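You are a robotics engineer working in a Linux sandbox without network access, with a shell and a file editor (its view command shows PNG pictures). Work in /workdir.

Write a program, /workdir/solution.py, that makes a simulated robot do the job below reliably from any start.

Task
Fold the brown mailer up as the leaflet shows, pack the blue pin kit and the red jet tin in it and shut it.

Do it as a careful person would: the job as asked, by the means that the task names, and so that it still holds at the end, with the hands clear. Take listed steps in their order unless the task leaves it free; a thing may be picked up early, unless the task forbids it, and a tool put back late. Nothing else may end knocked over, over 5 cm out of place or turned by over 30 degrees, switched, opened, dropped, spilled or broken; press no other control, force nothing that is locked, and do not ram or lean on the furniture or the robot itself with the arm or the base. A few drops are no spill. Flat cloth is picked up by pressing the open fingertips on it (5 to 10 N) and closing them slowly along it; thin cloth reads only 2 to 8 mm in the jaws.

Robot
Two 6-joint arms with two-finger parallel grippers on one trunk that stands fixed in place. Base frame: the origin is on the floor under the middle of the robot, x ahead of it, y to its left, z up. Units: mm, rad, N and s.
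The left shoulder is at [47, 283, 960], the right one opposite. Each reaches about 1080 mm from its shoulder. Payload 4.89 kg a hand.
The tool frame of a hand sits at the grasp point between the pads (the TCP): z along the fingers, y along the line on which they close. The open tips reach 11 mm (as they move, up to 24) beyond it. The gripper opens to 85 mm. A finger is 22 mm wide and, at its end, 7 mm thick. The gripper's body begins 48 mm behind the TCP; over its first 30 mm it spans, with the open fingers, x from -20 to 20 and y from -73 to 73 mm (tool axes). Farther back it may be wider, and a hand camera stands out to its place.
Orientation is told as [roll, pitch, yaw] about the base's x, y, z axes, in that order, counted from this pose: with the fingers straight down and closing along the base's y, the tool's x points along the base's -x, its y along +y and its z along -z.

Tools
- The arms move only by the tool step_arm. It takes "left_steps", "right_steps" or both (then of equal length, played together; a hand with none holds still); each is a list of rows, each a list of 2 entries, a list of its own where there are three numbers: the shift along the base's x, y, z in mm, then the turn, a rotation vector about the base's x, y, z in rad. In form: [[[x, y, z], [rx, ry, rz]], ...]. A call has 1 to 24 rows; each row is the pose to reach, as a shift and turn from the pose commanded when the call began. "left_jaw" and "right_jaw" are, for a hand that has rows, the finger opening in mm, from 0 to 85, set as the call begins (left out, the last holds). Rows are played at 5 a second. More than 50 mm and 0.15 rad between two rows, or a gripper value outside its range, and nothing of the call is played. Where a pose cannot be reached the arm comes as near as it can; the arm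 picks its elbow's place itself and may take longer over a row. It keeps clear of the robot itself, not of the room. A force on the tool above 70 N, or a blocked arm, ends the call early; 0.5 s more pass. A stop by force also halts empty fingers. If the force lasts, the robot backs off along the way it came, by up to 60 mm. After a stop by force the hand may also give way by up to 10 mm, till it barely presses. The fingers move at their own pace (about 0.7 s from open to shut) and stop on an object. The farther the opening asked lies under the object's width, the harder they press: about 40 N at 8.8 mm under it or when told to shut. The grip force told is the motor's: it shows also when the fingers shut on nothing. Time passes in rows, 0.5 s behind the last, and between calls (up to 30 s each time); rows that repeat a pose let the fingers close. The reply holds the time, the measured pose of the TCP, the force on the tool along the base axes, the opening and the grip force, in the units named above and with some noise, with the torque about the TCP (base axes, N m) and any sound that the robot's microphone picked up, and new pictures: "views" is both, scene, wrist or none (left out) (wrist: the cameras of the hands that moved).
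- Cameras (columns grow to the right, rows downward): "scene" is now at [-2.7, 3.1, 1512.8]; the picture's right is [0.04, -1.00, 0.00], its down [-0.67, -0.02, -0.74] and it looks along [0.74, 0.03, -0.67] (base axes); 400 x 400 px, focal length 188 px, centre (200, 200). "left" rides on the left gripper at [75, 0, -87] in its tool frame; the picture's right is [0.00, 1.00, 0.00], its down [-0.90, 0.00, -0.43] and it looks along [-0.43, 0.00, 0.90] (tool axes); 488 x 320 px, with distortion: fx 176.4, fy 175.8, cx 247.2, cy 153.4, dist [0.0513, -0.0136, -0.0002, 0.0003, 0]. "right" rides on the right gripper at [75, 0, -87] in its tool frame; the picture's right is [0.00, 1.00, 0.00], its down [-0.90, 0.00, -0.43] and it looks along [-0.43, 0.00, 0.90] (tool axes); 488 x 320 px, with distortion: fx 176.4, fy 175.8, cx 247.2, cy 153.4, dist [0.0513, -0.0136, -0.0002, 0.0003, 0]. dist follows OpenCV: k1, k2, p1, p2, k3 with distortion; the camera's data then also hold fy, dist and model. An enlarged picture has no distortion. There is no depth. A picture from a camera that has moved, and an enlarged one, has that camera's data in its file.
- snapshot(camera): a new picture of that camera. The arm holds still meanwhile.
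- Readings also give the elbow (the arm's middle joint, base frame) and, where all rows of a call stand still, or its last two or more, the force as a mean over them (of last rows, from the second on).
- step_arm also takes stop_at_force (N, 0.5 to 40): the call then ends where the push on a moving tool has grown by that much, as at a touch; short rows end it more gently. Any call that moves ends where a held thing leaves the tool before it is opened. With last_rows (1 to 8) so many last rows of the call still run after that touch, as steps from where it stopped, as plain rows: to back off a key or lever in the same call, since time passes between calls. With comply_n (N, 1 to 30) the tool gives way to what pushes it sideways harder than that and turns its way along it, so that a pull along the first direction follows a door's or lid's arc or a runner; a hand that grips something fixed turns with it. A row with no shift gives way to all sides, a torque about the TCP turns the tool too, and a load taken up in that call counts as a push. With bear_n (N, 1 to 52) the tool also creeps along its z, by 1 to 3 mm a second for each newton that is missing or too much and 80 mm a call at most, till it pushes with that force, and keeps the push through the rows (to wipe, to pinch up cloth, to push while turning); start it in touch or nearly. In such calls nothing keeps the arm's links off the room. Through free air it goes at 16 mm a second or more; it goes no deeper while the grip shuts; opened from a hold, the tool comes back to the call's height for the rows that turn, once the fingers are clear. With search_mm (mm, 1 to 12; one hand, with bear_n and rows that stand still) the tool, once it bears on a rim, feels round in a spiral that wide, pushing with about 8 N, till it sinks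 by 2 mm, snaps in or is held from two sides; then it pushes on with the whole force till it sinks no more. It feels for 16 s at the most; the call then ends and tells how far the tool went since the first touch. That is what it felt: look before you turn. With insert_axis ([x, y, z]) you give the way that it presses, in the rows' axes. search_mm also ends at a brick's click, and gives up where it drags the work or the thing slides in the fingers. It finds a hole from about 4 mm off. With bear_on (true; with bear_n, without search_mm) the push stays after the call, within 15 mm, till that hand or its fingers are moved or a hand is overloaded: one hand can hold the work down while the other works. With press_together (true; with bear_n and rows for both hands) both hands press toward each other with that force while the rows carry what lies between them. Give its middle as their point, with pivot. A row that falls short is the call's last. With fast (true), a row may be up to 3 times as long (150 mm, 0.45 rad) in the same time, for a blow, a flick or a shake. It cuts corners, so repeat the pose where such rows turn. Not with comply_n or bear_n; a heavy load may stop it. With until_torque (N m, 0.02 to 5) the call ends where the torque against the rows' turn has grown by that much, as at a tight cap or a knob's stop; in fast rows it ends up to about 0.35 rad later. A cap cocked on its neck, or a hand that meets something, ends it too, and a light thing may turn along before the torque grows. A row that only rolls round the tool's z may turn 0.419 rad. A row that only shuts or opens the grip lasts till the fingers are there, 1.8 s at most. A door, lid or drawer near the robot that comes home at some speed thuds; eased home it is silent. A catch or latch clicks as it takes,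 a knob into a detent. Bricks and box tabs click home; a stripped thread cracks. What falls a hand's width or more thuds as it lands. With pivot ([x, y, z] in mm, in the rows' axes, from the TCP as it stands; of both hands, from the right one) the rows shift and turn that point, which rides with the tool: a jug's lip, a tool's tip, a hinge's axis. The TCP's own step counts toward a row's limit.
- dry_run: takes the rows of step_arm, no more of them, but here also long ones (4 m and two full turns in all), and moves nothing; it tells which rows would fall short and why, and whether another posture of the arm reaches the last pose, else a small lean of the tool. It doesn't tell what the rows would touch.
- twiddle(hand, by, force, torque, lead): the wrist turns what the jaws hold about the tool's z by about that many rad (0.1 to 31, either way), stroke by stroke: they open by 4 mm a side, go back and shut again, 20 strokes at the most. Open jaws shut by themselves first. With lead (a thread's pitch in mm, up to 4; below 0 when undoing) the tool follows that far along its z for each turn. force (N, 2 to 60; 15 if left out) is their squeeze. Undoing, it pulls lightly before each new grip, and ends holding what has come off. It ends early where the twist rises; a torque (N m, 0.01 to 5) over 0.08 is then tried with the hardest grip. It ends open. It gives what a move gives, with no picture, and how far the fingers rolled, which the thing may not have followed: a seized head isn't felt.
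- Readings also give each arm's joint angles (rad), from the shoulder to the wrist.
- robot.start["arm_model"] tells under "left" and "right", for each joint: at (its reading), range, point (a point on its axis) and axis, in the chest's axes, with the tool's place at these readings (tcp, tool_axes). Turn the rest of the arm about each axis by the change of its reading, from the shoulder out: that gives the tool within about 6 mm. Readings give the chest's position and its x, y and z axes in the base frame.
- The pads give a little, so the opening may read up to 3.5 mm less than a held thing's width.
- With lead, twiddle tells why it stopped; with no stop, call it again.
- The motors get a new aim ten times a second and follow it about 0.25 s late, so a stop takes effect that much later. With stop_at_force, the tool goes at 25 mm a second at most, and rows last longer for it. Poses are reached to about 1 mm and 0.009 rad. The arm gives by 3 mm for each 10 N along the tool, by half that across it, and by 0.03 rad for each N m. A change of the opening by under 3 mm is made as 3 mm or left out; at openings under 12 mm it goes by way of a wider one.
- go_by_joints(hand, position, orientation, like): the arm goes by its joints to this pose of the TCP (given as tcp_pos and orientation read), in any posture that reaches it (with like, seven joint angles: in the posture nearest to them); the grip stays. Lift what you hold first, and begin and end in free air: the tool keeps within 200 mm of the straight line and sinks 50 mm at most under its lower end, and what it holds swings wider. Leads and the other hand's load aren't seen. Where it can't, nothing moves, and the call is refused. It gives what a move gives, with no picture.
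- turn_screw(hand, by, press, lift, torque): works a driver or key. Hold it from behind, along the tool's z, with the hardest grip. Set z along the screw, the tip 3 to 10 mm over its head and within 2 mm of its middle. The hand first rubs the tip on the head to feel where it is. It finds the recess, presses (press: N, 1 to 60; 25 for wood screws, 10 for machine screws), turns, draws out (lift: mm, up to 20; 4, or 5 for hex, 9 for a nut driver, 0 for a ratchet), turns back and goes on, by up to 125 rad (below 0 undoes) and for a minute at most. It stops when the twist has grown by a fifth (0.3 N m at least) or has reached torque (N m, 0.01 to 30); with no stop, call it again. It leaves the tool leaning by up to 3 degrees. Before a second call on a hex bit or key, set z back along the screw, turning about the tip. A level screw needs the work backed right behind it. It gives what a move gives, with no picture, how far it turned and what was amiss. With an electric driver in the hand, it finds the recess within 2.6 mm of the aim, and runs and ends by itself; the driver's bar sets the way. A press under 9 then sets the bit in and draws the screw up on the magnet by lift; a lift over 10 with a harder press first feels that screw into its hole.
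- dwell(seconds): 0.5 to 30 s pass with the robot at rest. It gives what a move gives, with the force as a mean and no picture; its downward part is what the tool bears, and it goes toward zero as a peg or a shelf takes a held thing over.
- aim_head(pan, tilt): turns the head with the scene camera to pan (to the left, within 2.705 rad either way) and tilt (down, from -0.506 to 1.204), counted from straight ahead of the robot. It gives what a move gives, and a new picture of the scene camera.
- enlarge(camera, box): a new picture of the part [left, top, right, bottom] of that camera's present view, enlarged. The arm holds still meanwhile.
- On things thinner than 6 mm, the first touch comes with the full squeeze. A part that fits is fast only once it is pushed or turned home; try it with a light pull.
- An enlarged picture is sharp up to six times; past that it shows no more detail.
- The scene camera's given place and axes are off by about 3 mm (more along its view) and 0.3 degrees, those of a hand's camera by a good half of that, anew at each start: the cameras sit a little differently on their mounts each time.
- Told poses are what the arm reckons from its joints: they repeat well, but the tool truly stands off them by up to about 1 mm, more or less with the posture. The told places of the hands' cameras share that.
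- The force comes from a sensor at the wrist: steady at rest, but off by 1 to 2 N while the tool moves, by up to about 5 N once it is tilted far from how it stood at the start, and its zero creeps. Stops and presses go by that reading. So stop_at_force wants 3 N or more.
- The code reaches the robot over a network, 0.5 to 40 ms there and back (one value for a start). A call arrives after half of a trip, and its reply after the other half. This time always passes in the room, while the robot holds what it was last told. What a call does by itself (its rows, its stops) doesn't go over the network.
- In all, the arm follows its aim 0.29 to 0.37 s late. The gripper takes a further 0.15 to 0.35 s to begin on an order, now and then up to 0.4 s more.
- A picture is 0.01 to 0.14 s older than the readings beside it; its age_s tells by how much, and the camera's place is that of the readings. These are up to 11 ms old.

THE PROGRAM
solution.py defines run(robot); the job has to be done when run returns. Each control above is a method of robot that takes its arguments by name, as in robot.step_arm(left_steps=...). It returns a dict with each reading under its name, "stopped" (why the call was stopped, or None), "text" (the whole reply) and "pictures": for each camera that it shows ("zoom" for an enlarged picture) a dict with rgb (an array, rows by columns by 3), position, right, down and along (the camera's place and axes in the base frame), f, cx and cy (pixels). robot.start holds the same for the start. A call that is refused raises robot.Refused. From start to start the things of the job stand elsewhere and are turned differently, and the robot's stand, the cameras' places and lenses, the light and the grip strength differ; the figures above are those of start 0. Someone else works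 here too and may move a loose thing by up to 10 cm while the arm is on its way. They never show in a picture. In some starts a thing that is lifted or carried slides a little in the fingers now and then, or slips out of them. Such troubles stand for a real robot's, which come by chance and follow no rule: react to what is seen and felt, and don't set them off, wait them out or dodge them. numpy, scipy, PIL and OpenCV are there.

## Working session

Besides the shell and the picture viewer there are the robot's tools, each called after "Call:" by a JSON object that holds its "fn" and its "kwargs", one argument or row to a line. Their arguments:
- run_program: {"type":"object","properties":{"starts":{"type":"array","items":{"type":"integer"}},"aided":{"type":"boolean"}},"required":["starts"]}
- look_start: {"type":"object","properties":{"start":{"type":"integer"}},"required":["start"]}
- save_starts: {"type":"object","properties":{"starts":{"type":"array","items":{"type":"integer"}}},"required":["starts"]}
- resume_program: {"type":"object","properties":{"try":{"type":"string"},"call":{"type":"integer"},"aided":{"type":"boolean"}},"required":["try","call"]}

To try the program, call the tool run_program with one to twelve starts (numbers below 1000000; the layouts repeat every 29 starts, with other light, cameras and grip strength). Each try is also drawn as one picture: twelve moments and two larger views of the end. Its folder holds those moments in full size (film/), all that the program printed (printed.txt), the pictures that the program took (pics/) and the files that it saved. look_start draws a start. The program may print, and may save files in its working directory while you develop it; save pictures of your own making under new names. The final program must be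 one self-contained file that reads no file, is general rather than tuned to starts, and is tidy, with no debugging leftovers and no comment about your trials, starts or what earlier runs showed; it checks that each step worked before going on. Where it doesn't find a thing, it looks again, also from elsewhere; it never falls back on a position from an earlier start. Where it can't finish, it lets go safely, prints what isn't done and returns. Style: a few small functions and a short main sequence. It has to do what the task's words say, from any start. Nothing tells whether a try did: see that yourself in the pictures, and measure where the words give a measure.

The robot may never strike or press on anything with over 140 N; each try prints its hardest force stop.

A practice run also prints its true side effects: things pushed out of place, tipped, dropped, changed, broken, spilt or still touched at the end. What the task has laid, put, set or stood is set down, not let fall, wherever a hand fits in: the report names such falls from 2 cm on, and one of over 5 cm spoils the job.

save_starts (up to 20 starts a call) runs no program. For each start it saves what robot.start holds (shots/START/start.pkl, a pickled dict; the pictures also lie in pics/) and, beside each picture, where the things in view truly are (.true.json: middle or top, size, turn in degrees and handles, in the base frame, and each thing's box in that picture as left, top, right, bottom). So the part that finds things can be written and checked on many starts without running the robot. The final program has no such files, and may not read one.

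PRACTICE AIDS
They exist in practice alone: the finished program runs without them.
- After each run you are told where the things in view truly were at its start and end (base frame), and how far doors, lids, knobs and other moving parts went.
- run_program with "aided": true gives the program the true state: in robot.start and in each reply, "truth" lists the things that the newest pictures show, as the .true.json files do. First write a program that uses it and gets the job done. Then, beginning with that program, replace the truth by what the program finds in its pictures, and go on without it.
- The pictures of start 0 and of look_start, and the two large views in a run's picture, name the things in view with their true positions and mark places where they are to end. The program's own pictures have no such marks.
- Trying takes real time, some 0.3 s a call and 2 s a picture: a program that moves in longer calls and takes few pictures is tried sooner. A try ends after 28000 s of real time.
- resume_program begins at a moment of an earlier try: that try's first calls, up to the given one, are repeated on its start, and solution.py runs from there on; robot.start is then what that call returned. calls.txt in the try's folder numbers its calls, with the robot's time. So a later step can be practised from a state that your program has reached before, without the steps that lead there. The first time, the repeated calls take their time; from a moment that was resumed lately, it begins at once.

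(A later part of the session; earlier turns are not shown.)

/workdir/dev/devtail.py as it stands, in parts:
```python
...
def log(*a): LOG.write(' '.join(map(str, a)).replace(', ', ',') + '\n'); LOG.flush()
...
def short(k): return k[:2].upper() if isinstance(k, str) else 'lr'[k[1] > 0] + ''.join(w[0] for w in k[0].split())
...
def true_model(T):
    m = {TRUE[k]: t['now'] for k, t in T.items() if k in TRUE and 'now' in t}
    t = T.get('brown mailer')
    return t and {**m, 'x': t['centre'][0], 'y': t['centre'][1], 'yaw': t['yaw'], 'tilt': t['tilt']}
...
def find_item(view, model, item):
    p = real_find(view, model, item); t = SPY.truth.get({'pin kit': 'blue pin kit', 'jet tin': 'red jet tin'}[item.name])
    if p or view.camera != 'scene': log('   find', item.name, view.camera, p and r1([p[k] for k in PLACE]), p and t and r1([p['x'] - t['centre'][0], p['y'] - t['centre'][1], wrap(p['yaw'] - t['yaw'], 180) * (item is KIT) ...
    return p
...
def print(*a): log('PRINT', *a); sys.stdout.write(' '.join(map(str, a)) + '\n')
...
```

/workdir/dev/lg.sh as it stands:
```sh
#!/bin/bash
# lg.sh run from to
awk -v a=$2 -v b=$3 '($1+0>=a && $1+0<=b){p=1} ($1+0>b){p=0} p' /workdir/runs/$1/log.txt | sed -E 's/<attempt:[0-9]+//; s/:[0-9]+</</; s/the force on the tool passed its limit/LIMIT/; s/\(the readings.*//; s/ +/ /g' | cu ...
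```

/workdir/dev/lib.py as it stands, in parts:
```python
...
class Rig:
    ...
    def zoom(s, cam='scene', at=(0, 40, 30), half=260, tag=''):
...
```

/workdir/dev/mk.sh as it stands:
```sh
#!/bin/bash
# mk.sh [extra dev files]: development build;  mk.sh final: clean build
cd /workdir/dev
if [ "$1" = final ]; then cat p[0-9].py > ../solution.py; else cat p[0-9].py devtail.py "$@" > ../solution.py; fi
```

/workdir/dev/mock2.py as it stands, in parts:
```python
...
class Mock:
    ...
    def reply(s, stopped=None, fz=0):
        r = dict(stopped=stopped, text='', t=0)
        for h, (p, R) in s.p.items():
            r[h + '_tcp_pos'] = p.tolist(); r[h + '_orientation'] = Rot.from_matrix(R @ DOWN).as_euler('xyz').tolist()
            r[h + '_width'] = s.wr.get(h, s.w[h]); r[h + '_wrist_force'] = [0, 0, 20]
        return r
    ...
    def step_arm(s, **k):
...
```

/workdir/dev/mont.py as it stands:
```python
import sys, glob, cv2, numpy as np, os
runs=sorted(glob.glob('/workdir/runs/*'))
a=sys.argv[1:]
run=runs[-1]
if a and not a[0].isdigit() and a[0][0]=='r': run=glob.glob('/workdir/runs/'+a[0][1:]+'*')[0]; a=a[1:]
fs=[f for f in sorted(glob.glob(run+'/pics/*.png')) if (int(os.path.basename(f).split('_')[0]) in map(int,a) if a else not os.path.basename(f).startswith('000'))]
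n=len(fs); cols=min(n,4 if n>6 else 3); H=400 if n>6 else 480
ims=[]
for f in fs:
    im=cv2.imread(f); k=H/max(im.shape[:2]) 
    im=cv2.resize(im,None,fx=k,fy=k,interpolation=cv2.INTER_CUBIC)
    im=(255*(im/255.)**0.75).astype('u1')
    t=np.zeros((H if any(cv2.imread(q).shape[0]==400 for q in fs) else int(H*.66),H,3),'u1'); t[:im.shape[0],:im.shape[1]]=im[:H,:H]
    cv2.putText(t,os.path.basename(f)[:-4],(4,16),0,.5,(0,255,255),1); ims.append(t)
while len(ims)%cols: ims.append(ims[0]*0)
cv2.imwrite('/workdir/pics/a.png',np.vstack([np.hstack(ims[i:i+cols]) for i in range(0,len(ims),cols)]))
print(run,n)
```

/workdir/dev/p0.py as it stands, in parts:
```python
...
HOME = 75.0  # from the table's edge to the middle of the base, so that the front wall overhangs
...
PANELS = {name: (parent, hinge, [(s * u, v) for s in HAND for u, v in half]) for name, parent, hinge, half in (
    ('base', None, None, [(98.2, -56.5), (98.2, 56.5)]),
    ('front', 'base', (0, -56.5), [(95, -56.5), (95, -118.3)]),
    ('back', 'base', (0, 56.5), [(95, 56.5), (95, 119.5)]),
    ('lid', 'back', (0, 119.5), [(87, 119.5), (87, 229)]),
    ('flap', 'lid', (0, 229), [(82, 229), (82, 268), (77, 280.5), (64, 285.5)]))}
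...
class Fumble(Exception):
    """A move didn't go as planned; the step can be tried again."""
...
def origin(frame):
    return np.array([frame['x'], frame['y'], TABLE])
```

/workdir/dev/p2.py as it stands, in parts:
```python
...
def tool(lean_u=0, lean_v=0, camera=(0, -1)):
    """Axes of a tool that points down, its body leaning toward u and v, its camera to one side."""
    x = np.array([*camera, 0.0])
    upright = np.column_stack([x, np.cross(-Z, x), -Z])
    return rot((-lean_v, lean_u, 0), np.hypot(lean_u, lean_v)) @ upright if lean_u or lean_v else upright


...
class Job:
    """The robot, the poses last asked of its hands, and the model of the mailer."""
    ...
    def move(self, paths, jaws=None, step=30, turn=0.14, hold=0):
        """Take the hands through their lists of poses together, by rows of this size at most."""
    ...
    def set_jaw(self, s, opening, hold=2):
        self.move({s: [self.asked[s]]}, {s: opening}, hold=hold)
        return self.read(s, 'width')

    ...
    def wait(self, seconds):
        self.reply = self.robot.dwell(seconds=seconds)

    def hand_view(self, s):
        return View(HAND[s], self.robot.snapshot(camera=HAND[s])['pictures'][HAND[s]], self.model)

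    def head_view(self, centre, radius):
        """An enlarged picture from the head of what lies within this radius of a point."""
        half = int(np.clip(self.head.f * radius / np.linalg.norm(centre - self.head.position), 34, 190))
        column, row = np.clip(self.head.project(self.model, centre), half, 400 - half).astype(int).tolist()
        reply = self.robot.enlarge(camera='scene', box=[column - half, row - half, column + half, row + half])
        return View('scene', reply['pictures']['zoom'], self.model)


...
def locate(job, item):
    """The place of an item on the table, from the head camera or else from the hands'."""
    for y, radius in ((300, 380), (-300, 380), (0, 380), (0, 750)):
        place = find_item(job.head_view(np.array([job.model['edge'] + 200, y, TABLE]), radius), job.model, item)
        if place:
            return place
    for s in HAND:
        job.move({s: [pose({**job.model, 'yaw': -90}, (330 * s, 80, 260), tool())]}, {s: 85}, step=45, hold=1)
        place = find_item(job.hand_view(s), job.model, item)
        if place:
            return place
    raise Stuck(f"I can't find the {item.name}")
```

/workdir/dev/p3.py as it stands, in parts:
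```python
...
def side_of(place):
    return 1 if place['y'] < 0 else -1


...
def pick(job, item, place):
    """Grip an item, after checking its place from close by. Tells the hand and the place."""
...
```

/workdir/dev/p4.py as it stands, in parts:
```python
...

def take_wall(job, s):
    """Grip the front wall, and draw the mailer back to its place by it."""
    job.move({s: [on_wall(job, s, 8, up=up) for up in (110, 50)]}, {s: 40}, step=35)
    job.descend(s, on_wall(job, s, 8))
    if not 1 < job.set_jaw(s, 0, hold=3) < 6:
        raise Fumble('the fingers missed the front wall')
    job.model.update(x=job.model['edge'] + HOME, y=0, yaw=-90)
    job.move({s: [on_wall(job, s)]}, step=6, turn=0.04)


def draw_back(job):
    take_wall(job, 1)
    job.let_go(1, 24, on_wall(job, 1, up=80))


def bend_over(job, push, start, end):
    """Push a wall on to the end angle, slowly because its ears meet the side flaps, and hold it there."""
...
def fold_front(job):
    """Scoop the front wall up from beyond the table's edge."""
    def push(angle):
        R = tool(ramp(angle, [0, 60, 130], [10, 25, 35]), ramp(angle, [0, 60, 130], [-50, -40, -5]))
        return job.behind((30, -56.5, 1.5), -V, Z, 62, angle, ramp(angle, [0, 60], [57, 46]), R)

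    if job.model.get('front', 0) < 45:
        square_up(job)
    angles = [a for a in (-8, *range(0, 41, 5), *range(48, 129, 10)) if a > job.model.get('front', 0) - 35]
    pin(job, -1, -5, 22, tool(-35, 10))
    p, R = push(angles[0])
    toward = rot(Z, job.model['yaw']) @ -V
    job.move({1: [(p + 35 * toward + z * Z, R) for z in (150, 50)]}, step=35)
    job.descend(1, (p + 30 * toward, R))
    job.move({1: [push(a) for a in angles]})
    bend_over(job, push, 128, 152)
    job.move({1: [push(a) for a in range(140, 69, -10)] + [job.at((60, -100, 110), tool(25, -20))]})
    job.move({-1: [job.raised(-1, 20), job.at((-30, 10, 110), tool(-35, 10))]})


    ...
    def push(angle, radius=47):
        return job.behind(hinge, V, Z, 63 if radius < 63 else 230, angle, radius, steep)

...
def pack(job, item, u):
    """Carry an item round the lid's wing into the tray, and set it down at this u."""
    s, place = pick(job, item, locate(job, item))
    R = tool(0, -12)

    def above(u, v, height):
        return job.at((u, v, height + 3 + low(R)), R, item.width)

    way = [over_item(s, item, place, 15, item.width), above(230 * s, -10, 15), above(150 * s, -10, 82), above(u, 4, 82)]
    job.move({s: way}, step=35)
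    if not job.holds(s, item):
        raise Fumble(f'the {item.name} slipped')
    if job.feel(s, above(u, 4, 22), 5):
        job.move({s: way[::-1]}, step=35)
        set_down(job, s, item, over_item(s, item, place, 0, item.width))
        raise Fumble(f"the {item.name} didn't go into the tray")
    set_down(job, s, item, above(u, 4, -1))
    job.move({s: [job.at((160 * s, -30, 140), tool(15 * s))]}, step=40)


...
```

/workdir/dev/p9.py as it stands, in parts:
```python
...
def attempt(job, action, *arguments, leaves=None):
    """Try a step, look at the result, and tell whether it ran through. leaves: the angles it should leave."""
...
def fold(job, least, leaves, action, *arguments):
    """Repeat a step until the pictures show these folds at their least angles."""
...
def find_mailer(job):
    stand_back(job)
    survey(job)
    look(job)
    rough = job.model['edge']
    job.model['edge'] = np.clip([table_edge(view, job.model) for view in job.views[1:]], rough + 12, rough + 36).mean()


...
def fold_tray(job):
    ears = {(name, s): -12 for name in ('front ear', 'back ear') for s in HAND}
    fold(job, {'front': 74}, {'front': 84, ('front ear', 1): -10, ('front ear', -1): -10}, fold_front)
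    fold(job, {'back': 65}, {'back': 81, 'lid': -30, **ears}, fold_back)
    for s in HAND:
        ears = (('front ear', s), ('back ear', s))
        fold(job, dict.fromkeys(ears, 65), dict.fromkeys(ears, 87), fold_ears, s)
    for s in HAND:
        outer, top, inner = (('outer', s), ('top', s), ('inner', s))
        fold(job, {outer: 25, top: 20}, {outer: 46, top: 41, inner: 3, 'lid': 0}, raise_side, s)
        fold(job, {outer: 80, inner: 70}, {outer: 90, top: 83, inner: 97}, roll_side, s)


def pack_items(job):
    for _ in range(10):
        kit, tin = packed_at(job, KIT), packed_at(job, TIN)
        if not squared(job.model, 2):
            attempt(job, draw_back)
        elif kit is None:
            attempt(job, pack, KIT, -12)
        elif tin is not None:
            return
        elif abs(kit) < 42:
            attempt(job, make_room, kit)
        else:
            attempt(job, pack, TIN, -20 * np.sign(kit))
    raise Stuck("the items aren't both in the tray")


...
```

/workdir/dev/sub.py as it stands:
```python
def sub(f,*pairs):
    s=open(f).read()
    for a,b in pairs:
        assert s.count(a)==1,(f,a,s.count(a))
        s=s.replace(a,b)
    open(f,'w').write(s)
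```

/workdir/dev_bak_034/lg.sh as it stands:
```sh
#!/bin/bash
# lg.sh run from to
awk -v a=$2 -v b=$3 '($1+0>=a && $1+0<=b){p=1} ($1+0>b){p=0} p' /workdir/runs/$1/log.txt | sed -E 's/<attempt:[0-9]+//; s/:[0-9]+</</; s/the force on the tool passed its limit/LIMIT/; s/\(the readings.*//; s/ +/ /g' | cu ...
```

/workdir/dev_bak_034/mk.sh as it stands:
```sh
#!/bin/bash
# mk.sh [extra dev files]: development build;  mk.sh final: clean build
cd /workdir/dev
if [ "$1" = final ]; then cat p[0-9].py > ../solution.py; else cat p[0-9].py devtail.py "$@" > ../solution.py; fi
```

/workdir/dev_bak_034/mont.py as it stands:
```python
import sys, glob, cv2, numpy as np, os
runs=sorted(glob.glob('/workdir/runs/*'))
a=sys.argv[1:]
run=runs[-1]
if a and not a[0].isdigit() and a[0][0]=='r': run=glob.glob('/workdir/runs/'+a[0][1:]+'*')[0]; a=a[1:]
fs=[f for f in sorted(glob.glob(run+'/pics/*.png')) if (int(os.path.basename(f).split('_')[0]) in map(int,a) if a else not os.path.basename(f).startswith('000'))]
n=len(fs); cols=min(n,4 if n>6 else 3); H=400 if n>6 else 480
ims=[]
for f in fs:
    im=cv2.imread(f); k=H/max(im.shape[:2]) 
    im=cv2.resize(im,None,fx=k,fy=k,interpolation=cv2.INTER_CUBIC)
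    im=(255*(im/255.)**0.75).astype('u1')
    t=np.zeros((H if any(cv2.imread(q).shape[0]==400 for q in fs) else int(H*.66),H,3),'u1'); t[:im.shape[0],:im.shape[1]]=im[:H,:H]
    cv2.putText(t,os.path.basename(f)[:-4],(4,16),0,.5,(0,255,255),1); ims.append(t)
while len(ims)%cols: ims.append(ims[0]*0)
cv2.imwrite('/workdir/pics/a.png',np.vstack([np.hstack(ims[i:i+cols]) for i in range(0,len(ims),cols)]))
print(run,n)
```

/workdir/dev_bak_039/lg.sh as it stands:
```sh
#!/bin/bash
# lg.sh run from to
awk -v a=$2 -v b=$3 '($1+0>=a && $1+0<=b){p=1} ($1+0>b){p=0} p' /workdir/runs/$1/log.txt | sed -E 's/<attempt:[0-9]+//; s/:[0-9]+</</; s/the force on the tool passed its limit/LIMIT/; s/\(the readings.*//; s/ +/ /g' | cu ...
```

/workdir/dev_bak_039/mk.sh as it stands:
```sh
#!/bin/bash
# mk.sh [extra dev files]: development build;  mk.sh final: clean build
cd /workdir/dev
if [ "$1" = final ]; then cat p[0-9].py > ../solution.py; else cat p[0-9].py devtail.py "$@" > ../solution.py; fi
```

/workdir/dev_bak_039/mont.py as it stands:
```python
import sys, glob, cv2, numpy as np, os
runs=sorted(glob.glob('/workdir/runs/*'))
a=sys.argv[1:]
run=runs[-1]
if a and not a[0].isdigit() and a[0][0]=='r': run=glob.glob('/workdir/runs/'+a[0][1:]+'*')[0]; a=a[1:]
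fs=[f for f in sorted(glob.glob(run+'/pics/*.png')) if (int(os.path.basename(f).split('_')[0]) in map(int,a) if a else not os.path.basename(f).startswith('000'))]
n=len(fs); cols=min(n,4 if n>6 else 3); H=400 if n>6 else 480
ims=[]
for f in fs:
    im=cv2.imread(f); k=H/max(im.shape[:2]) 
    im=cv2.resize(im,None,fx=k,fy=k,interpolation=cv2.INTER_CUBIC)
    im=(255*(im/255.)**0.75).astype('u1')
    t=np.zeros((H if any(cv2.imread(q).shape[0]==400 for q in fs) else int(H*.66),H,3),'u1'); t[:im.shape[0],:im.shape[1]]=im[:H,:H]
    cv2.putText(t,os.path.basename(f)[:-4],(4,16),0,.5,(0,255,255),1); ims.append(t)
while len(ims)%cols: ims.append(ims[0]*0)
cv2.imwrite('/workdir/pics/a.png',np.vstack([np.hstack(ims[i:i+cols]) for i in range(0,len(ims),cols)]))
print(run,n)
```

Call:
{"fn": "run_program", "kwargs": {
  "starts": [213,228],
  "aided": true
}}

```text
start 213: the program ran to its end; ended at 59 s after 53 calls; force stops 0; side effects: spares box is still touched; spares box front is still touched; picture: runs/041_start213/film.png
truly, at the start (base frame, mm): brown mailer middle [688.0, -42.0, 741.0], turned -65.0 degrees; blue pin kit middle [730.0, 332.0, 749.0], turned -164.0 degrees; brown mailer inside top [691.0, -40.0, 743.0], turned -65.0 degrees; red jet tin middle [703.0, -351.0, 749.0], turned -133.0 degrees; brown mailer right front ear middle [660.0, -188.0, 741.0], turned to -0.0 degrees (shut 90.0, open 0.0); brown mailer left inner wall middle [603.0, 138.0, 741.0], turned to 0.0 degrees (shut 90.0, open 0.0); brown mailer right inner wall middle [772.0, -222.0, 741.0], turned to 0.0 degrees (shut 90.0, open 0.0); brown mailer left wall top middle [618.0, 107.0, 741.0], turned to 0.0 degrees (shut 90.0, open 0.0); brown mailer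 right wall top middle [758.0, -191.0, 741.0], turned to 0.0 degrees (shut 90.0, open 0.0); brown mailer right outer wall middle [743.0, -160.0, 741.0], turned to -0.0 degrees (shut 90.0, open 0.0); brown mailer left outer wall middle [633.0, 76.0, 741.0], turned to -0.0 degrees (shut 90.0, open 0.0); brown mailer left back ear middle [715.0, 103.0, 741.0], turned to 0.0 degrees (shut 90.0, open 0.0); brown mailer left front ear middle [558.0, 30.0, 741.0], turned to -0.0 degrees (shut 90.0, open 0.0); brown mailer front wall middle [608.0, -79.0, 741.0], turned to 0.0 degrees (shut 90.0, open 0.0); brown mailer left lid wing middle [799.0, 132.0, 741.0], turned to 0.0 degrees (shut 90.0, open 0.0); brown mailer right back ear middle [817.0, -114.0, 741.0], turned to 0.0 degrees (shut 90.0, open 0.0)
truly, at the end (base frame, mm): brown mailer middle [633.0, -1.0, 741.0], turned -87.0 degrees; blue pin kit middle [730.0, 332.0, 749.0], turned -164.0 degrees; brown mailer inside top [637.0, -1.0, 743.0], turned -87.0 degrees; red jet tin middle [703.0, -351.0, 749.0], turned -133.0 degrees; brown mailer front wall middle [601.0, -3.0, 761.0], turned to 142.5 degrees (shut 90.0, open 0.0); brown mailer back wall middle [721.0, 3.0, 742.0], turned to 0.0 degrees (shut 90.0, open 0.0); brown mailer right front ear middle [602.0, -122.0, 765.0], turned to -16.0 degrees (shut 90.0, open 0.0); brown mailer right outer wall middle [639.0, -131.0, 742.0], turned to 0.1 degrees (shut 90.0, open 0.0); brown mailer left outer wall middle [627.0, 128.0, 742.0], turned to 0.1 degrees (shut 90.0, open 0.0); brown mailer left front ear middle [591.0, 116.0, 765.0], turned to -16.0 degrees (shut 90.0, open 0.0); brown mailer left back ear middle [714.0, 122.0, 742.0], turned to 0.1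 degrees (shut 90.0, open 0.0); brown mailer right wall top middle [641.0, -166.0, 742.0], turned to 0.0 degrees (shut 90.0, open 0.0); brown mailer left wall top middle [625.0, 163.0, 742.0], turned to 0.0 degrees (shut 90.0, open 0.0); brown mailer right back ear middle [725.0, -117.0, 742.0], turned to 0.0 degrees (shut 90.0, open 0.0); brown mailer lid middle [807.0, 6.0, 742.0], turned to -0.0 degrees (shut 90.0, open 0.0); brown mailer right inner wall middle [642.0, -200.0, 742.0], turned to 0.0 degrees (shut 90.0, open 0.0)
truly, parts that move: brown mailer right front ear turns from 90 (shut) to 0 (open) degrees: -0 at the start, -16 to -0 on the way, -16 at the end; brown mailer left inner wall turns from 90 (shut) to 0 (open) degrees: 0 at the start, 0 to 0 on the way, 0 at the end; brown mailer right inner wall turns from 90 (shut) to 0 (open) degrees: 0 at the start, 0 to 0 on the way, 0 at the end; brown mailer left wall top turns from 90 (shut) to 0 (open) degrees: 0 at the start, 0 to 0 on the way, 0 at the end; brown mailer right wall top turns from 90 (shut) to 0 (open) degrees: 0 at the start, 0 to 0 on the way, 0 at the end; brown mailer right outer wall turns from 90 (shut) to 0 (open) degrees: -0 at the start, -0 to 0.6 on the way, 0.1 at the end; brown mailer left outer wall turns from 90 (shut) to 0 (open) degrees: -0 at the start, -0 to 0.7 on the way, 0.1 at the end; brown mailer left back ear turns from 90 (shut) to 0 (open) degrees: 0 at the start, 0 to 0.1 on the way, 0.1 at the end

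start 228: the program ran to its end; ended at 81 s after 71 calls; force stops 0; side effects: spares box is still touched; spares box front is still touched; picture: runs/041_start228/film.png
truly, at the start (base frame, mm): brown mailer middle [716.0, 105.0, 741.0], turned -113.0 degrees; blue pin kit middle [807.0, 494.0, 749.0], turned -157.0 degrees; brown mailer inside top [720.0, 103.0, 743.0], turned -113.0 degrees; red jet tin middle [667.0, -299.0, 749.0], turned -169.0 degrees; brown mailer right inner wall middle [640.0, -79.0, 741.0], turned to 0.0 degrees (shut 90.0, open 0.0); brown mailer right wall top middle [653.0, -47.0, 741.0], turned to 0.0 degrees (shut 90.0, open 0.0); brown mailer right outer wall middle [667.0, -15.0, 741.0], turned to -0.0 degrees (shut 90.0, open 0.0); brown mailer right front ear middle [590.0, 27.0, 741.0], turned to -0.0 degrees (shut 90.0, open 0.0); brown mailer right back ear middle [750.0, -39.0, 741.0], turned to 0.0 degrees (shut 90.0, open 0.0); brown mailer right lid wing middle [836.0, -64.0, 741.0], turned to 0.0 degrees (shut 90.0, open 0.0); brown mailer front wall middle [635.0, 139.0, 741.0], turned to 0.0 degrees (shut 90.0, open 0.0); brown mailer back wall middle [798.0, 71.0, 741.0], turned to -0.0 degrees (shut 90.0, open 0.0)
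truly, at the end (base frame, mm): brown mailer middle [685.0, -2.0, 741.0], turned -90.0 degrees; blue pin kit middle [807.0, 494.0, 749.0], turned -157.0 degrees; brown mailer inside top [689.0, -2.0, 743.0], turned -90.0 degrees; red jet tin middle [749.0, -301.0, 749.0], turned -170.0 degrees; brown mailer front wall middle [654.0, -2.0, 760.0], turned to 143.7 degrees (shut 90.0, open 0.0); brown mailer back wall middle [773.0, -2.0, 742.0], turned to 0.1 degrees (shut 90.0, open 0.0); brown mailer right front ear middle [648.0, -121.0, 766.0], turned to -19.0 degrees (shut 90.0, open 0.0); brown mailer right outer wall middle [685.0, -132.0, 742.0], turned to 0.1 degrees (shut 90.0, open 0.0); brown mailer left outer wall middle [685.0, 128.0, 742.0], turned to 0.1 degrees (shut 90.0, open 0.0); brown mailer left front ear middle [648.0, 117.0, 766.0], turned to -19.0 degrees (shut 90.0, open 0.0); brown mailer left back ear middle [772.0, 118.0, 742.0], turned to 0.0 degrees (shut 90.0, open 0.0); brown mailer right wall top middle [685.0, -167.0, 742.0], turned to 0.0 degrees (shut 90.0, open 0.0); brown mailer right back ear middle [771.0, -122.0, 742.0], turned to 0.0 degrees (shut 90.0, open 0.0); brown mailer left wall top middle [685.0, 163.0, 742.0], turned to 0.0 degrees (shut 90.0, open 0.0); brown mailer lid middle [859.0, -2.0, 742.0], turned to -0.0 degrees (shut 90.0, open 0.0); brown mailer right inner wall middle [685.0, -201.0, 742.0], turned to 0.0 degrees (shut 90.0, open 0.0)
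truly, parts that move: brown mailer right inner wall turns from 90 (shut) to 0 (open) degrees: 0 at the start, 0 to 0 on the way, 0 at the end; brown mailer right wall top turns from 90 (shut) to 0 (open) degrees: 0 at the start, 0 to 0.1 on the way, 0 at the end; brown mailer right outer wall turns from 90 (shut) to 0 (open) degrees: -0 at the start, -0 to 0.6 on the way, 0.1 at the end; brown mailer right front ear turns from 90 (shut) to 0 (open) degrees: -0 at the start, -19 to -0 on the way, -19 at the end; brown mailer right back ear turns from 90 (shut) to 0 (open) degrees: 0 at the start, 0 to 0 on the way, 0 at the end; brown mailer right lid wing turns from 90 (shut) to 0 (open) degrees: 0 at the start, 0 to 0 on the way, 0 at the end; brown mailer front wall turns from 90 (shut) to 0 (open) degrees: 0 at the start, 0 to 143.7 on the way, 143.7 at the end; brown mailer back wall turns from 90 (shut) to 0 (open) degrees: -0 at the start, -0 to 0.1 on the way, 0.1 at the end
```

```bash
cd /workdir/dev && ./lg.sh 041_start213 24 60 200; ./lg.sh 041_start228 42 80 200 | tail -14; python3 mont.py r041_start213 49 51 52 53 20 21
```

```text
24 34 pin<fold_front l[-4.7,21.8,4.1]w0L[0,-5,14] 
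25 38 fold_front<dev_run L[0,-5,16] r[30.1,-145.2,21.2]w0 
26 43 feel<descend L[0,-5,16] r[30.1,-140.3,-28.8]w0 
27 48 fold_front<dev_run L[2,2,14] r[29.9,-39.5,45.3]w0 FR=120 
28 49 bend_over<fold_front L[2,3,14] r[29.8,-37.5,44.8]w0 FR=123 
 T 130 633.0 -1.0 -87.0 0 FR=123
30 50 bend_over<fold_front L[2,3,14] r[29.7,-35.8,43.6]w0 FR=125 
 T 132 633.0 -1.0 -87.0 0 FR=125
32 51 bend_over<fold_front L[2,3,14] r[29.6,-33.8,43.6]w0 
 T 134 633.0 -1.0 -87.0 0 FR=127
34 52 bend_over<fold_front L[2,3,14] r[29.8,-32.1,42.3]w0 FR=129 
 T 136 633.0 -1.0 -87.0 0 FR=129
36 52 bend_over<fold_front L[2,3,14] r[29.6,-30.8,41.8]w0 FR=131 
 T 138 633.0 -1.0 -87.0 0 FR=131
38 53 bend_over<fold_front L[2,3,14] r[29.6,-29.3,40.4]w0 FR=134 
 T 140 633.0 -1.0 -87.0 0 FR=134
40 54 bend_over<fold_front L[2,3,14] r[29.7,-27.8,39.2]w0 FR=135 
 T 142 633.0 -1.0 -87.0 0 FR=135
42 55 bend_over<fold_front L[2,3,14] r[29.5,-26.9,38.5]w0R[0,-4,3] rfe=-3 lfe=-3 
 T 144 633.0 -1.0 -87.0 0 FR=136 rfe=-3 lfe=-3
44 56 bend_over<fold_front L[2,3,14] r[29.4,-25.7,37.2]w0R[0,-5,4] rfe=-6 FR=138 lfe=-6 
 T 146 633.0 -1.0 -87.0 0 FR=138 rfe=-6 lfe=-6
46 57 bend_over<fold_front L[2,3,14] r[29.6,-24.9,36.0]w0R[-2,-6,4] rfe=-9 lfe=-9 
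 T 148 633.0 -1.0 -87.0 0 FR=140 rfe=-9 lfe=-9
48 58 bend_over<fold_front L[2,3,14] r[29.5,-24.0,35.0]w0R[0,-7,4] rfe=-12 FR=141 lfe=-12 
 T 150 633.0 -1.0 -87.0 0 FR=141 rfe=-12 lfe=-12
50 59 bend_over<fold_front L[2,3,13] r[29.5,-22.7,33.8]w0R[-3,-8,5] rfe=-16 FR=142 lfe=-16 
 T 152 633.0 -1.0 -87.0 0 FR=142 rfe=-16 lfe=-16
END real 114 s 549.48
 T 140 685.0 -2.0 -90.0 0 FR=134
58 77 bend_over<fold_front L[0,5,16] r[29.5,-28.7,39.2]w0R[0,-8,0] lfe=-2 FR=136 rfe=-2 
 T 142 685.0 -2.0 -90.0 0 FR=136 rfe=-2 lfe=-2
60 78 bend_over<fold_front L[1,5,16] r[29.5,-27.3,38.4]w0R[-1,-7,2] lfe=-5 FR=138 rfe=-5 
 T 144 685.0 -2.0 -90.0 0 FR=138 rfe=-5 lfe=-5
62 78 bend_over<fold_front L[1,6,16] r[29.4,-26.2,37.4]w0R[-1,-9,2] lfe=-8 FR=139 rfe=-8 
 T 146 685.0 -2.0 -90.0 0 FR=139 rfe=-8 lfe=-8
64 79 bend_over<fold_front L[1,5,16] r[29.5,-25.3,36.6]w0R[0,-9,2] lfe=-11 rfe=-11 
 T 148 685.0 -2.0 -90.0 0 FR=141 rfe=-11 lfe=-11
66 80 bend_over<fold_front L[1,6,15] r[29.5,-24.1,35.2]w0R[0,-11,2] lfe=-15 FR=142 rfe=-15 
 T 150 685.0 -2.0 -90.0 0 FR=142 rfe=-15 lfe=-15
68 81 bend_over<fold_front L[1,6,15] r[29.4,-23.1,34.1]w0R[0,-12,3] lfe=-19 rfe=-19 
 T 152 685.0 -2.0 -90.0 0 FR=144 rfe=-19 lfe=-19
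END real 146 s 601.0
/workdir/runs/041_start213 3
```

```bash
cd /workdir/dev && cat > d6.py <<'E'
def dev_run(robot):
    job = Job(robot); find_mailer(job)
    try: fold_front(job)
    except Fumble as e:
        log(job.reply['text'])
        job.head_view(origin(job.model), 100); job.hand_view(-1); job.hand_view(1)
        T = true_model(job.robot.truth); log('    T', T['x'], T['y'], T['yaw'], T['tilt'], *[f'{short(k)}={T[k]:.0f}' for k in PANELS if k in T and abs(T[k]) > 2])
E
./mk.sh d6.py
```

```text
(no output)
```

Call:
{"fn": "run_program", "kwargs": {
  "starts": [213],
  "aided": true
}}

```text
start 213: the program ran to its end; ended at 69 s after 33 calls; force stops 0; side effects: none; picture: runs/042_start213/film.png
truly, at the start (base frame, mm): brown mailer middle [688.0, -42.0, 741.0], turned -65.0 degrees; blue pin kit middle [730.0, 332.0, 749.0], turned -164.0 degrees; brown mailer inside top [691.0, -40.0, 743.0], turned -65.0 degrees; red jet tin middle [703.0, -351.0, 749.0], turned -133.0 degrees; brown mailer right front ear middle [660.0, -188.0, 741.0], turned to -0.0 degrees (shut 90.0, open 0.0); brown mailer left inner wall middle [603.0, 138.0, 741.0], turned to 0.0 degrees (shut 90.0, open 0.0); brown mailer right inner wall middle [772.0, -222.0, 741.0], turned to 0.0 degrees (shut 90.0, open 0.0); brown mailer left wall top middle [618.0, 107.0, 741.0], turned to 0.0 degrees (shut 90.0, open 0.0); brown mailer right wall top middle [758.0, -191.0, 741.0], turned to 0.0 degrees (shut 90.0, open 0.0); brown mailer right outer wall middle [743.0, -160.0, 741.0], turned to -0.0 degrees (shut 90.0, open 0.0); brown mailer left outer wall middle [633.0, 76.0, 741.0], turned to -0.0 degrees (shut 90.0, open 0.0); brown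 mailer left back ear middle [715.0, 103.0, 741.0], turned to 0.0 degrees (shut 90.0, open 0.0); brown mailer left front ear middle [558.0, 30.0, 741.0], turned to -0.0 degrees (shut 90.0, open 0.0); brown mailer front wall middle [608.0, -79.0, 741.0], turned to 0.0 degrees (shut 90.0, open 0.0); brown mailer left lid wing middle [799.0, 132.0, 741.0], turned to 0.0 degrees (shut 90.0, open 0.0); brown mailer right back ear middle [817.0, -114.0, 741.0], turned to 0.0 degrees (shut 90.0, open 0.0)
truly, at the end (base frame, mm): brown mailer middle [632.0, -1.0, 742.0], turned -87.0 degrees; blue pin kit middle [730.0, 332.0, 749.0], turned -164.0 degrees; brown mailer inside top [636.0, -1.0, 743.0], turned -87.0 degrees; red jet tin middle [703.0, -351.0, 749.0], turned -133.0 degrees; brown mailer right front ear middle [576.0, -124.0, 771.0], turned to -7.7 degrees (shut 90.0, open 0.0); brown mailer front wall middle [573.0, -4.0, 773.0], turned to 85.2 degrees (shut 90.0, open 0.0); brown mailer left front ear middle [564.0, 115.0, 771.0], turned to -7.7 degrees (shut 90.0, open 0.0); brown mailer left outer wall middle [626.0, 129.0, 742.0], turned to 0.0 degrees (shut 90.0, open 0.0); brown mailer back wall middle [720.0, 3.0, 742.0], turned to 0.0 degrees (shut 90.0, open 0.0); brown mailer left back ear middle [713.0, 123.0, 742.0], turned to 0.1 degrees (shut 90.0, open 0.0); brown mailer left wall top middle [624.0, 164.0, 742.0], turned to 0.0 degrees (shut 90.0, open 0.0); brown mailer right outer wall middle [639.0, -131.0, 742.0], turned to 0.1 degrees (shut 90.0, open 0.0); brown mailer right wall top middle [640.0, -166.0, 742.0], turned to 0.0 degrees (shut 90.0, open 0.0); brown mailer left inner wall middle [623.0, 198.0, 742.0], turned to 0.0 degrees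 (shut 90.0, open 0.0); brown mailer lid middle [807.0, 7.0, 742.0], turned to -0.0 degrees (shut 90.0, open 0.0); brown mailer right inner wall middle [642.0, -200.0, 742.0], turned to 0.0 degrees (shut 90.0, open 0.0)
truly, parts that move: brown mailer right front ear turns from 90 (shut) to 0 (open) degrees: -0 at the start, -19.3 to -0 on the way, -7.7 at the end; brown mailer left inner wall turns from 90 (shut) to 0 (open) degrees: 0 at the start, 0 to 0 on the way, 0 at the end; brown mailer right inner wall turns from 90 (shut) to 0 (open) degrees: 0 at the start, 0 to 0 on the way, 0 at the end; brown mailer left wall top turns from 90 (shut) to 0 (open) degrees: 0 at the start, 0 to 0 on the way, 0 at the end; brown mailer right wall top turns from 90 (shut) to 0 (open) degrees: 0 at the start, 0 to 0 on the way, 0 at the end; brown mailer right outer wall turns from 90 (shut) to 0 (open) degrees: -0 at the start, -0 to 0.6 on the way, 0.1 at the end; brown mailer left outer wall turns from 90 (shut) to 0 (open) degrees: -0 at the start, -0 to 0.6 on the way, 0 at the end; brown mailer left back ear turns from 90 (shut) to 0 (open) degrees: 0 at the start, 0 to 0.1 on the way, 0.1 at the end
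```

```bash
cd /workdir/dev && tail -42 ../runs/042_start213/log.txt | cut -c1-250; ls ../runs/042_start213/pics | tail -6
```

```text
1 3 stand_back:405<find_mailer l[-215.8,19.5,199.8]w0 r[214.2,19.7,199.8]w0  
3 6 stand_back:405<look l[-185.1,110.1,200.0]w0 r[202.3,-74.2,200.1]w0  
6 LOOK [156.2,-41.6,25.1] m415 cpu0 err [-0.8,0.4,0.1]
   find pin kit scene [730.7,332.9,15.7] [0.7,0.9,-0.3]
   find jet tin scene [702.0,-351.1,167.9] [-1.0,-0.1,-0.0]
10 10 slide_blank:555 l[-166.6,74.3,12.2]w0 r[162.6,-77.9,12.2]w0  
11 12 feel:367<slide_blank  r[162.7,-78.1,-0.7]w0  stopped in row 7 (right hand): 
12 14 feel:367<slide_blank l[-166.5,74.0,-1.0]w0   stopped in row 7 (left hand): 
   MOVED brown mailer [688.0,-42.0,741.0] [630.0,0.0,742.0] -89.0 0
13 20 slide_blank:563 l[-180.2,88.7,-1.0]w0L[-4,-2,7] r[46.9,-168.0,-0.6]w0R[3,3,4]  
14 21 slide_blank:566 l[-164.1,72.0,60.4]w0 r[160.5,-76.5,60.2]w0  
15 24 stand_back:405<look l[-214.6,20.0,199.9]w0 r[214.8,20.2,200.0]w0  
18 LOOK [80.0,-0.0,1.2] m344 cpu0 err [-0.1,-0.0,0.2]
   find pin kit scene [730.7,333.0,15.5] [0.7,1.0,-0.5]
   find jet tin scene [704.4,-350.4,148.6] [1.4,0.6,-0.0]
22 28 pin:572<fold_front l[-4.7,21.9,48.0]w0  
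23 32 feel:367<descend l[-4.7,22.0,13.7]w0  
24 34 pin:574<fold_front l[-4.6,21.7,4.1]w0L[0,-5,15]  
25 38 fold_front:621<dev_run L[0,-5,15] r[30.6,-145.2,21.1]w0 
26 43 feel:367<descend L[0,-4,15] r[30.4,-140.1,-28.7]w0 
27 48 fold_front:623<dev_run L[3,3,13] r[30.2,-39.2,45.4]w0 FR=121 
28 50 bend_over:603<fold_front L[2,3,13] r[30.0,-32.5,42.9]w0 FR=129 
29 51 bend_over:603<fold_front L[3,3,12] r[29.6,-27.4,38.2]w0R[-1,-4,4] rfe=-2 FR=136 lfe=-2 
30 53 bend_over:603<fold_front L[3,4,12] r[29.7,-23.0,33.7]w0R[0,-9,6] rfe=-16 FR=143 lfe=-16 
31 63 wait:387<bend_over L[2,4,12] R[-1,-7,5] rfe=-19 lfe=-19
32 67 fold_front:625<dev_run L[2,3,13] r[59.4,-99.5,109.3]w0 rfe=-8 FR=85 lfe=-8 
33 69 fold_front:626<dev_run l[-29.8,9.5,109.8]w0  
END real 130 s 549.96
021_zoom.json
021_zoom.png
022_zoom.json
022_zoom.png
024_zoom.json
024_zoom.png
```

```bash
cd /workdir && cat > solution.py <<'E'
def run(robot):
    r = robot.start
    print(r['text'])
    r = robot.enlarge(camera='scene', box=[170,210,240,280])
    print([(t['name'], t['centre'], t.get('now'), t['yaw']) for t in r['truth'] if 'front' in t['name'] or t['name']=='brown mailer'])
    robot.snapshot(camera='left'); robot.snapshot(camera='right')
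E
```

```text
(no output)
```

Call:
{"fn": "resume_program", "kwargs": {
  "try": "040_start213",
  "call": 30,
  "aided": true
}}

```text
start 213: the program crashed; ended at 53 s after 1 calls; force stops 1, the hardest at 70 N; side effects: spares box is still touched; spares box front is still touched; picture: runs/043_start213/film.png
truly, at the start (base frame, mm): brown mailer middle [688.0, -42.0, 741.0], turned -65.0 degrees; blue pin kit middle [730.0, 332.0, 749.0], turned -164.0 degrees; brown mailer inside top [691.0, -40.0, 743.0], turned -65.0 degrees; red jet tin middle [703.0, -351.0, 749.0], turned -133.0 degrees; brown mailer right front ear middle [660.0, -188.0, 741.0], turned to -0.0 degrees (shut 90.0, open 0.0); brown mailer left inner wall middle [603.0, 138.0, 741.0], turned to 0.0 degrees (shut 90.0, open 0.0); brown mailer right inner wall middle [772.0, -222.0, 741.0], turned to 0.0 degrees (shut 90.0, open 0.0); brown mailer left wall top middle [618.0, 107.0, 741.0], turned to 0.0 degrees (shut 90.0, open 0.0); brown mailer right wall top middle [758.0, -191.0, 741.0], turned to 0.0 degrees (shut 90.0, open 0.0); brown mailer right outer wall middle [743.0, -160.0, 741.0], turned to -0.0 degrees (shut 90.0, open 0.0); brown mailer left outer wall middle [633.0, 76.0, 741.0], turned to -0.0 degrees (shut 90.0, open 0.0); brown mailer left back ear middle [715.0, 103.0, 741.0], turned to 0.0 degrees (shut 90.0, open 0.0); brown mailer left front ear middle [558.0, 30.0, 741.0], turned to -0.0 degrees (shut 90.0, open 0.0); brown mailer front wall middle [608.0, -79.0, 741.0], turned to 0.0 degrees (shut 90.0, open 0.0); brown mailer left lid wing middle [799.0, 132.0, 741.0], turned to 0.0 degrees (shut 90.0, open 0.0); brown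 mailer right back ear middle [817.0, -114.0, 741.0], turned to 0.0 degrees (shut 90.0, open 0.0)
truly, at the end (base frame, mm): brown mailer middle [636.0, -1.0, 741.0], turned -87.0 degrees; blue pin kit middle [730.0, 332.0, 749.0], turned -164.0 degrees; brown mailer inside top [640.0, -1.0, 743.0], turned -87.0 degrees; red jet tin middle [703.0, -351.0, 749.0], turned -133.0 degrees; brown mailer front wall middle [603.0, -3.0, 763.0], turned to 137.5 degrees (shut 90.0, open 0.0); brown mailer back wall middle [724.0, 3.0, 742.0], turned to 0.1 degrees (shut 90.0, open 0.0); brown mailer right front ear middle [606.0, -123.0, 764.0], turned to -7.5 degrees (shut 90.0, open 0.0); brown mailer right outer wall middle [643.0, -131.0, 742.0], turned to 0.3 degrees (shut 90.0, open 0.0); brown mailer left outer wall middle [630.0, 128.0, 742.0], turned to 0.6 degrees (shut 90.0, open 0.0); brown mailer left front ear middle [594.0, 116.0, 764.0], turned to -7.5 degrees (shut 90.0, open 0.0); brown mailer left back ear middle [717.0, 123.0, 742.0], turned to 0.3 degrees (shut 90.0, open 0.0); brown mailer right wall top middle [645.0, -166.0, 742.0], turned to -0.0 degrees (shut 90.0, open 0.0); brown mailer left wall top middle [628.0, 163.0, 742.0], turned to 0.0 degrees (shut 90.0, open 0.0); brown mailer right back ear middle [729.0, -117.0, 742.0], turned to 0.3 degrees (shut 90.0, open 0.0); brown mailer lid middle [811.0, 8.0, 742.0], turned to -0.1 degrees (shut 90.0, open 0.0); brown mailer right inner wall middle [647.0, -200.0, 742.0], turned to -0.0 degrees (shut 90.0, open 0.0)
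truly, parts that move: brown mailer right front ear turns from 90 (shut) to 0 (open) degrees: -0 at the start, -7.6 to -0 on the way, -7.5 at the end; brown mailer left inner wall turns from 90 (shut) to 0 (open) degrees: 0 at the start, 0 to 0 on the way, 0 at the end; brown mailer right inner wall turns from 90 (shut) to 0 (open) degrees: 0 at the start, 0 to 0 on the way, -0 at the end; brown mailer left wall top turns from 90 (shut) to 0 (open) degrees: 0 at the start, 0 to 0 on the way, 0 at the end; brown mailer right wall top turns from 90 (shut) to 0 (open) degrees: 0 at the start, 0 to 0 on the way, -0 at the end; brown mailer right outer wall turns from 90 (shut) to 0 (open) degrees: -0 at the start, -0 to 0.6 on the way, 0.3 at the end; brown mailer left outer wall turns from 90 (shut) to 0 (open) degrees: -0 at the start, -0 to 0.6 on the way, 0.6 at the end; brown mailer left back ear turns from 90 (shut) to 0 (open) degrees: 0 at the start, 0 to 0.3 on the way, 0.3 at the end
t: 53.0
left_tcp_pos: [657.5, 20.5, 764.7]
left_orientation: [-0.627, 0.15, -0.037]
left_wrist_force: [-2.4, 0.9, 2.8]
left_wrist_torque: [-0.07, -0.08, 0.09]
left_width: 0.0
left_grip_force: 33.8
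left_joint angles: [0.19, 0.81, 0.0, 1.599, 2.37, 0.93, 0.192]
left_elbow: [361.1, 355.0, 1253.0]
right_tcp_pos: [605.0, -43.4, 796.6]
right_orientation: [0.62, -0.084, -0.002]
right_wrist_force: [0.3, 1.5, 4.7]
right_wrist_torque: [-0.12, 0.08, 0.13]
right_width: 0.0
right_grip_force: 32.8
right_joint angles: [0.187, 0.637, 0.0, 1.932, 2.782, 0.979, 0.225]
right_elbow: [307.0, -365.8, 1300.8]
right joints allow a turn about the tool's z of: [2.793, -3.142]
chest position: [-0.1, 0.0, 960.0]
chest axes: [[1.0, 0.0, 0.0001], [0.0, 1.0, 0.0], [-0.0001, 0.0, 1.0]]
head pan, tilt: [0.002, 0.799]
stops so far: 1, the hardest at 70 N
stopped in row 4 (left hand): the force on the tool passed its limit at 70 N (the readings are from after the stop); the commanded pose is now the measured one
Traceback (most recent call last):
  File "solution.py", line 5, in run
    print([(t['name'], t['centre'], t.get('now'), t['yaw']) for t in r['truth'] if 'front' in t['name'] or t['name']=='brown mailer'])
                                                  ~^^^^^^^
KeyError: 'yaw'
```

```bash
cd /workdir && ls pics | head -50; ls -d runs/00[0-3]*; ls runs/001*/pics | head -20
```

```text
a.png
b.png
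runs/002_start1
runs/003_start0ls: cannot access 'runs/001*/pics': No such file or directory
```

```bash
cd /workdir && cat > solution.py <<'E'
import cv2, numpy as np
def run(robot):
    robot.step_arm(left_steps=[[[0,40*k,0],[0,0,0]] for k in range(1,5)], right_steps=[[[0,-40*k,0],[0,0,0]] for k in range(1,5)])
    p = robot.aim_head(pan=0, tilt=0.6)['pictures']['scene']
    ims=[]
    for box in ([160,165,228,233],[160,165,200,205]):
        ims.append(robot.enlarge(camera='scene', box=box)['pictures']['zoom']['rgb'])
E
```

```text
(no output)
```

```bash
cd /workdir && ls runs | head -12; ls runs/002_start1/pics runs/003_start0/pics
```

```text
002_start1
003_start0
005_start2
006_start2
007_start2
008_start2
009_start2
010_start2
011_start2
012_start12
013_start2
014_start2
runs/002_start1/pics:
000_left.json
000_left.png
000_right.json
000_right.png
000_scene.json
000_scene.png

runs/003_start0/pics:
000_left.json
000_left.png
000_right.json
000_right.png
000_scene.json
000_scene.png
001_zoom.json
001_zoom.png
002_zoom.json
002_zoom.png
003_zoom.json
003_zoom.png
005_right.json
005_right.png
006_zoom.json
006_zoom.png
```

```bash
cd /workdir && python3 - <<'E'
import cv2,glob,numpy as np
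fs=sorted(glob.glob('runs/003_start0/pics/*zoom.png'))
ims=[cv2.imread(f) for f in fs]; print([i.shape for i in ims])
H=max(i.shape[0] for i in ims)
ims=[cv2.resize(i,(int(i.shape[1]*560/i.shape[0]),560),interpolation=cv2.INTER_CUBIC) for i in ims[:2]]
cv2.imwrite('pics/a.png',np.hstack(ims))
E
```

```text
[(400, 400, 3), (400, 400, 3), (400, 400, 3), (321, 488, 3)]
```

View /workdir/pics/a.png

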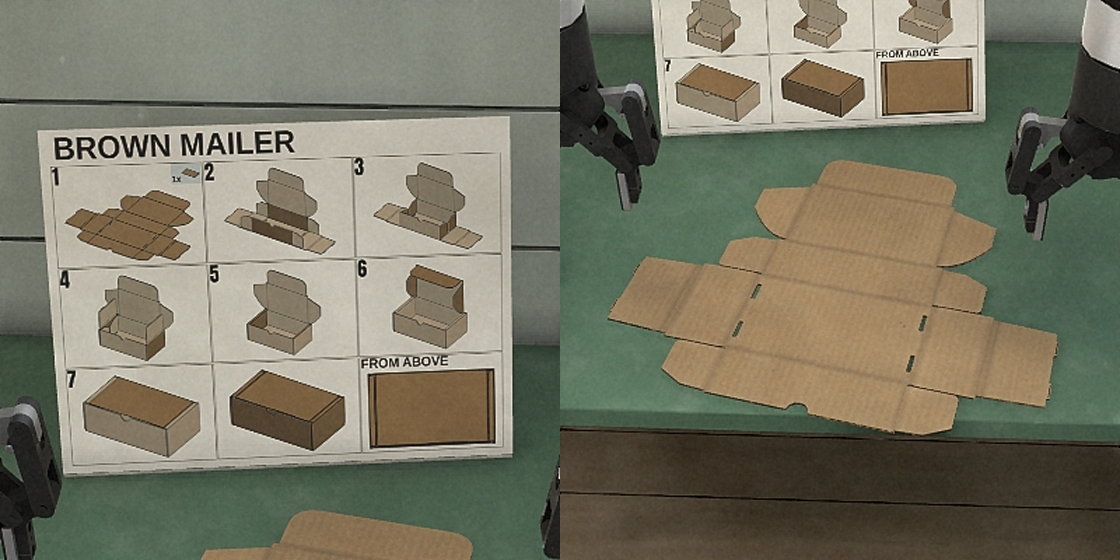

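```bash
cd /workdir/dev && python3 - <<'E'
from sub import sub
sub('p2.py',("""        place = find_item(job.hand_view(s), job.model, item)
        if place:
""","""        place = find_item(job.hand_view(s), job.model, item)
        job.set_jaw(s, 0)
        if place:
"""))
sub('p4.py',("""def take_wall(job, s):
    \"\"\"Grip the front wall, and draw the mailer back to its place by it.\"\"\"""","""def take_wall(job, s, y=0):
    \"\"\"Grip the front wall, and draw the mailer by it to this y at the table's edge.\"\"\""""),
("job.model.update(x=job.model['edge'] + HOME, y=0, yaw=-90)","job.model.update(x=job.model['edge'] + HOME, y=y, yaw=-90)"),
("""def draw_back(job):
    take_wall(job, 1)""","""def draw_tray(job, y=0):
    take_wall(job, 1, y)"""),
("""    s, place = pick(job, item, locate(job, item))
    R = tool(0, -12)
""","""    place = locate(job, item)
    if abs(place['y'] - job.model['y']) < 180:
        draw_tray(job, place['y'] + 195 * side_of(place))
        raise Fumble(f'the {item.name} lay too close to the tray for the open hand')
    s, place = pick(job, item, place)
    R = tool(0, -12)
"""),
("""    job.move({1: [push(a) for a in angles]})
    bend_over(job, push, 128, 152)
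    job.move({1: [push(a) for a in range(140, 69, -10)]""","""    job.move({1: [push(a) for a in (*angles, 132, 136, 138, 140)]})  # any farther, the ears jam on the side flaps
    job.wait(20)
    job.move({1: [push(a) for a in range(130, 69, -10)]"""))
sub('p9.py',("attempt(job, draw_back)","attempt(job, draw_tray)"),("{'front': 74}, {'front': 84, ('front ear', 1): -10, ('front ear', -1): -10}","{'front': 70}, {'front': 80, ('front ear', 1): 0, ('front ear', -1): 0}"))
E
cat > d6.py <<'E'
def dev_run(robot):
    job = Job(robot); find_mailer(job)
    fold(job, {'front': 70}, {'front': 80, ('front ear', 1): 0, ('front ear', -1): 0}, fold_front)
E
./mk.sh d6.py
```

```text
(no output)
```

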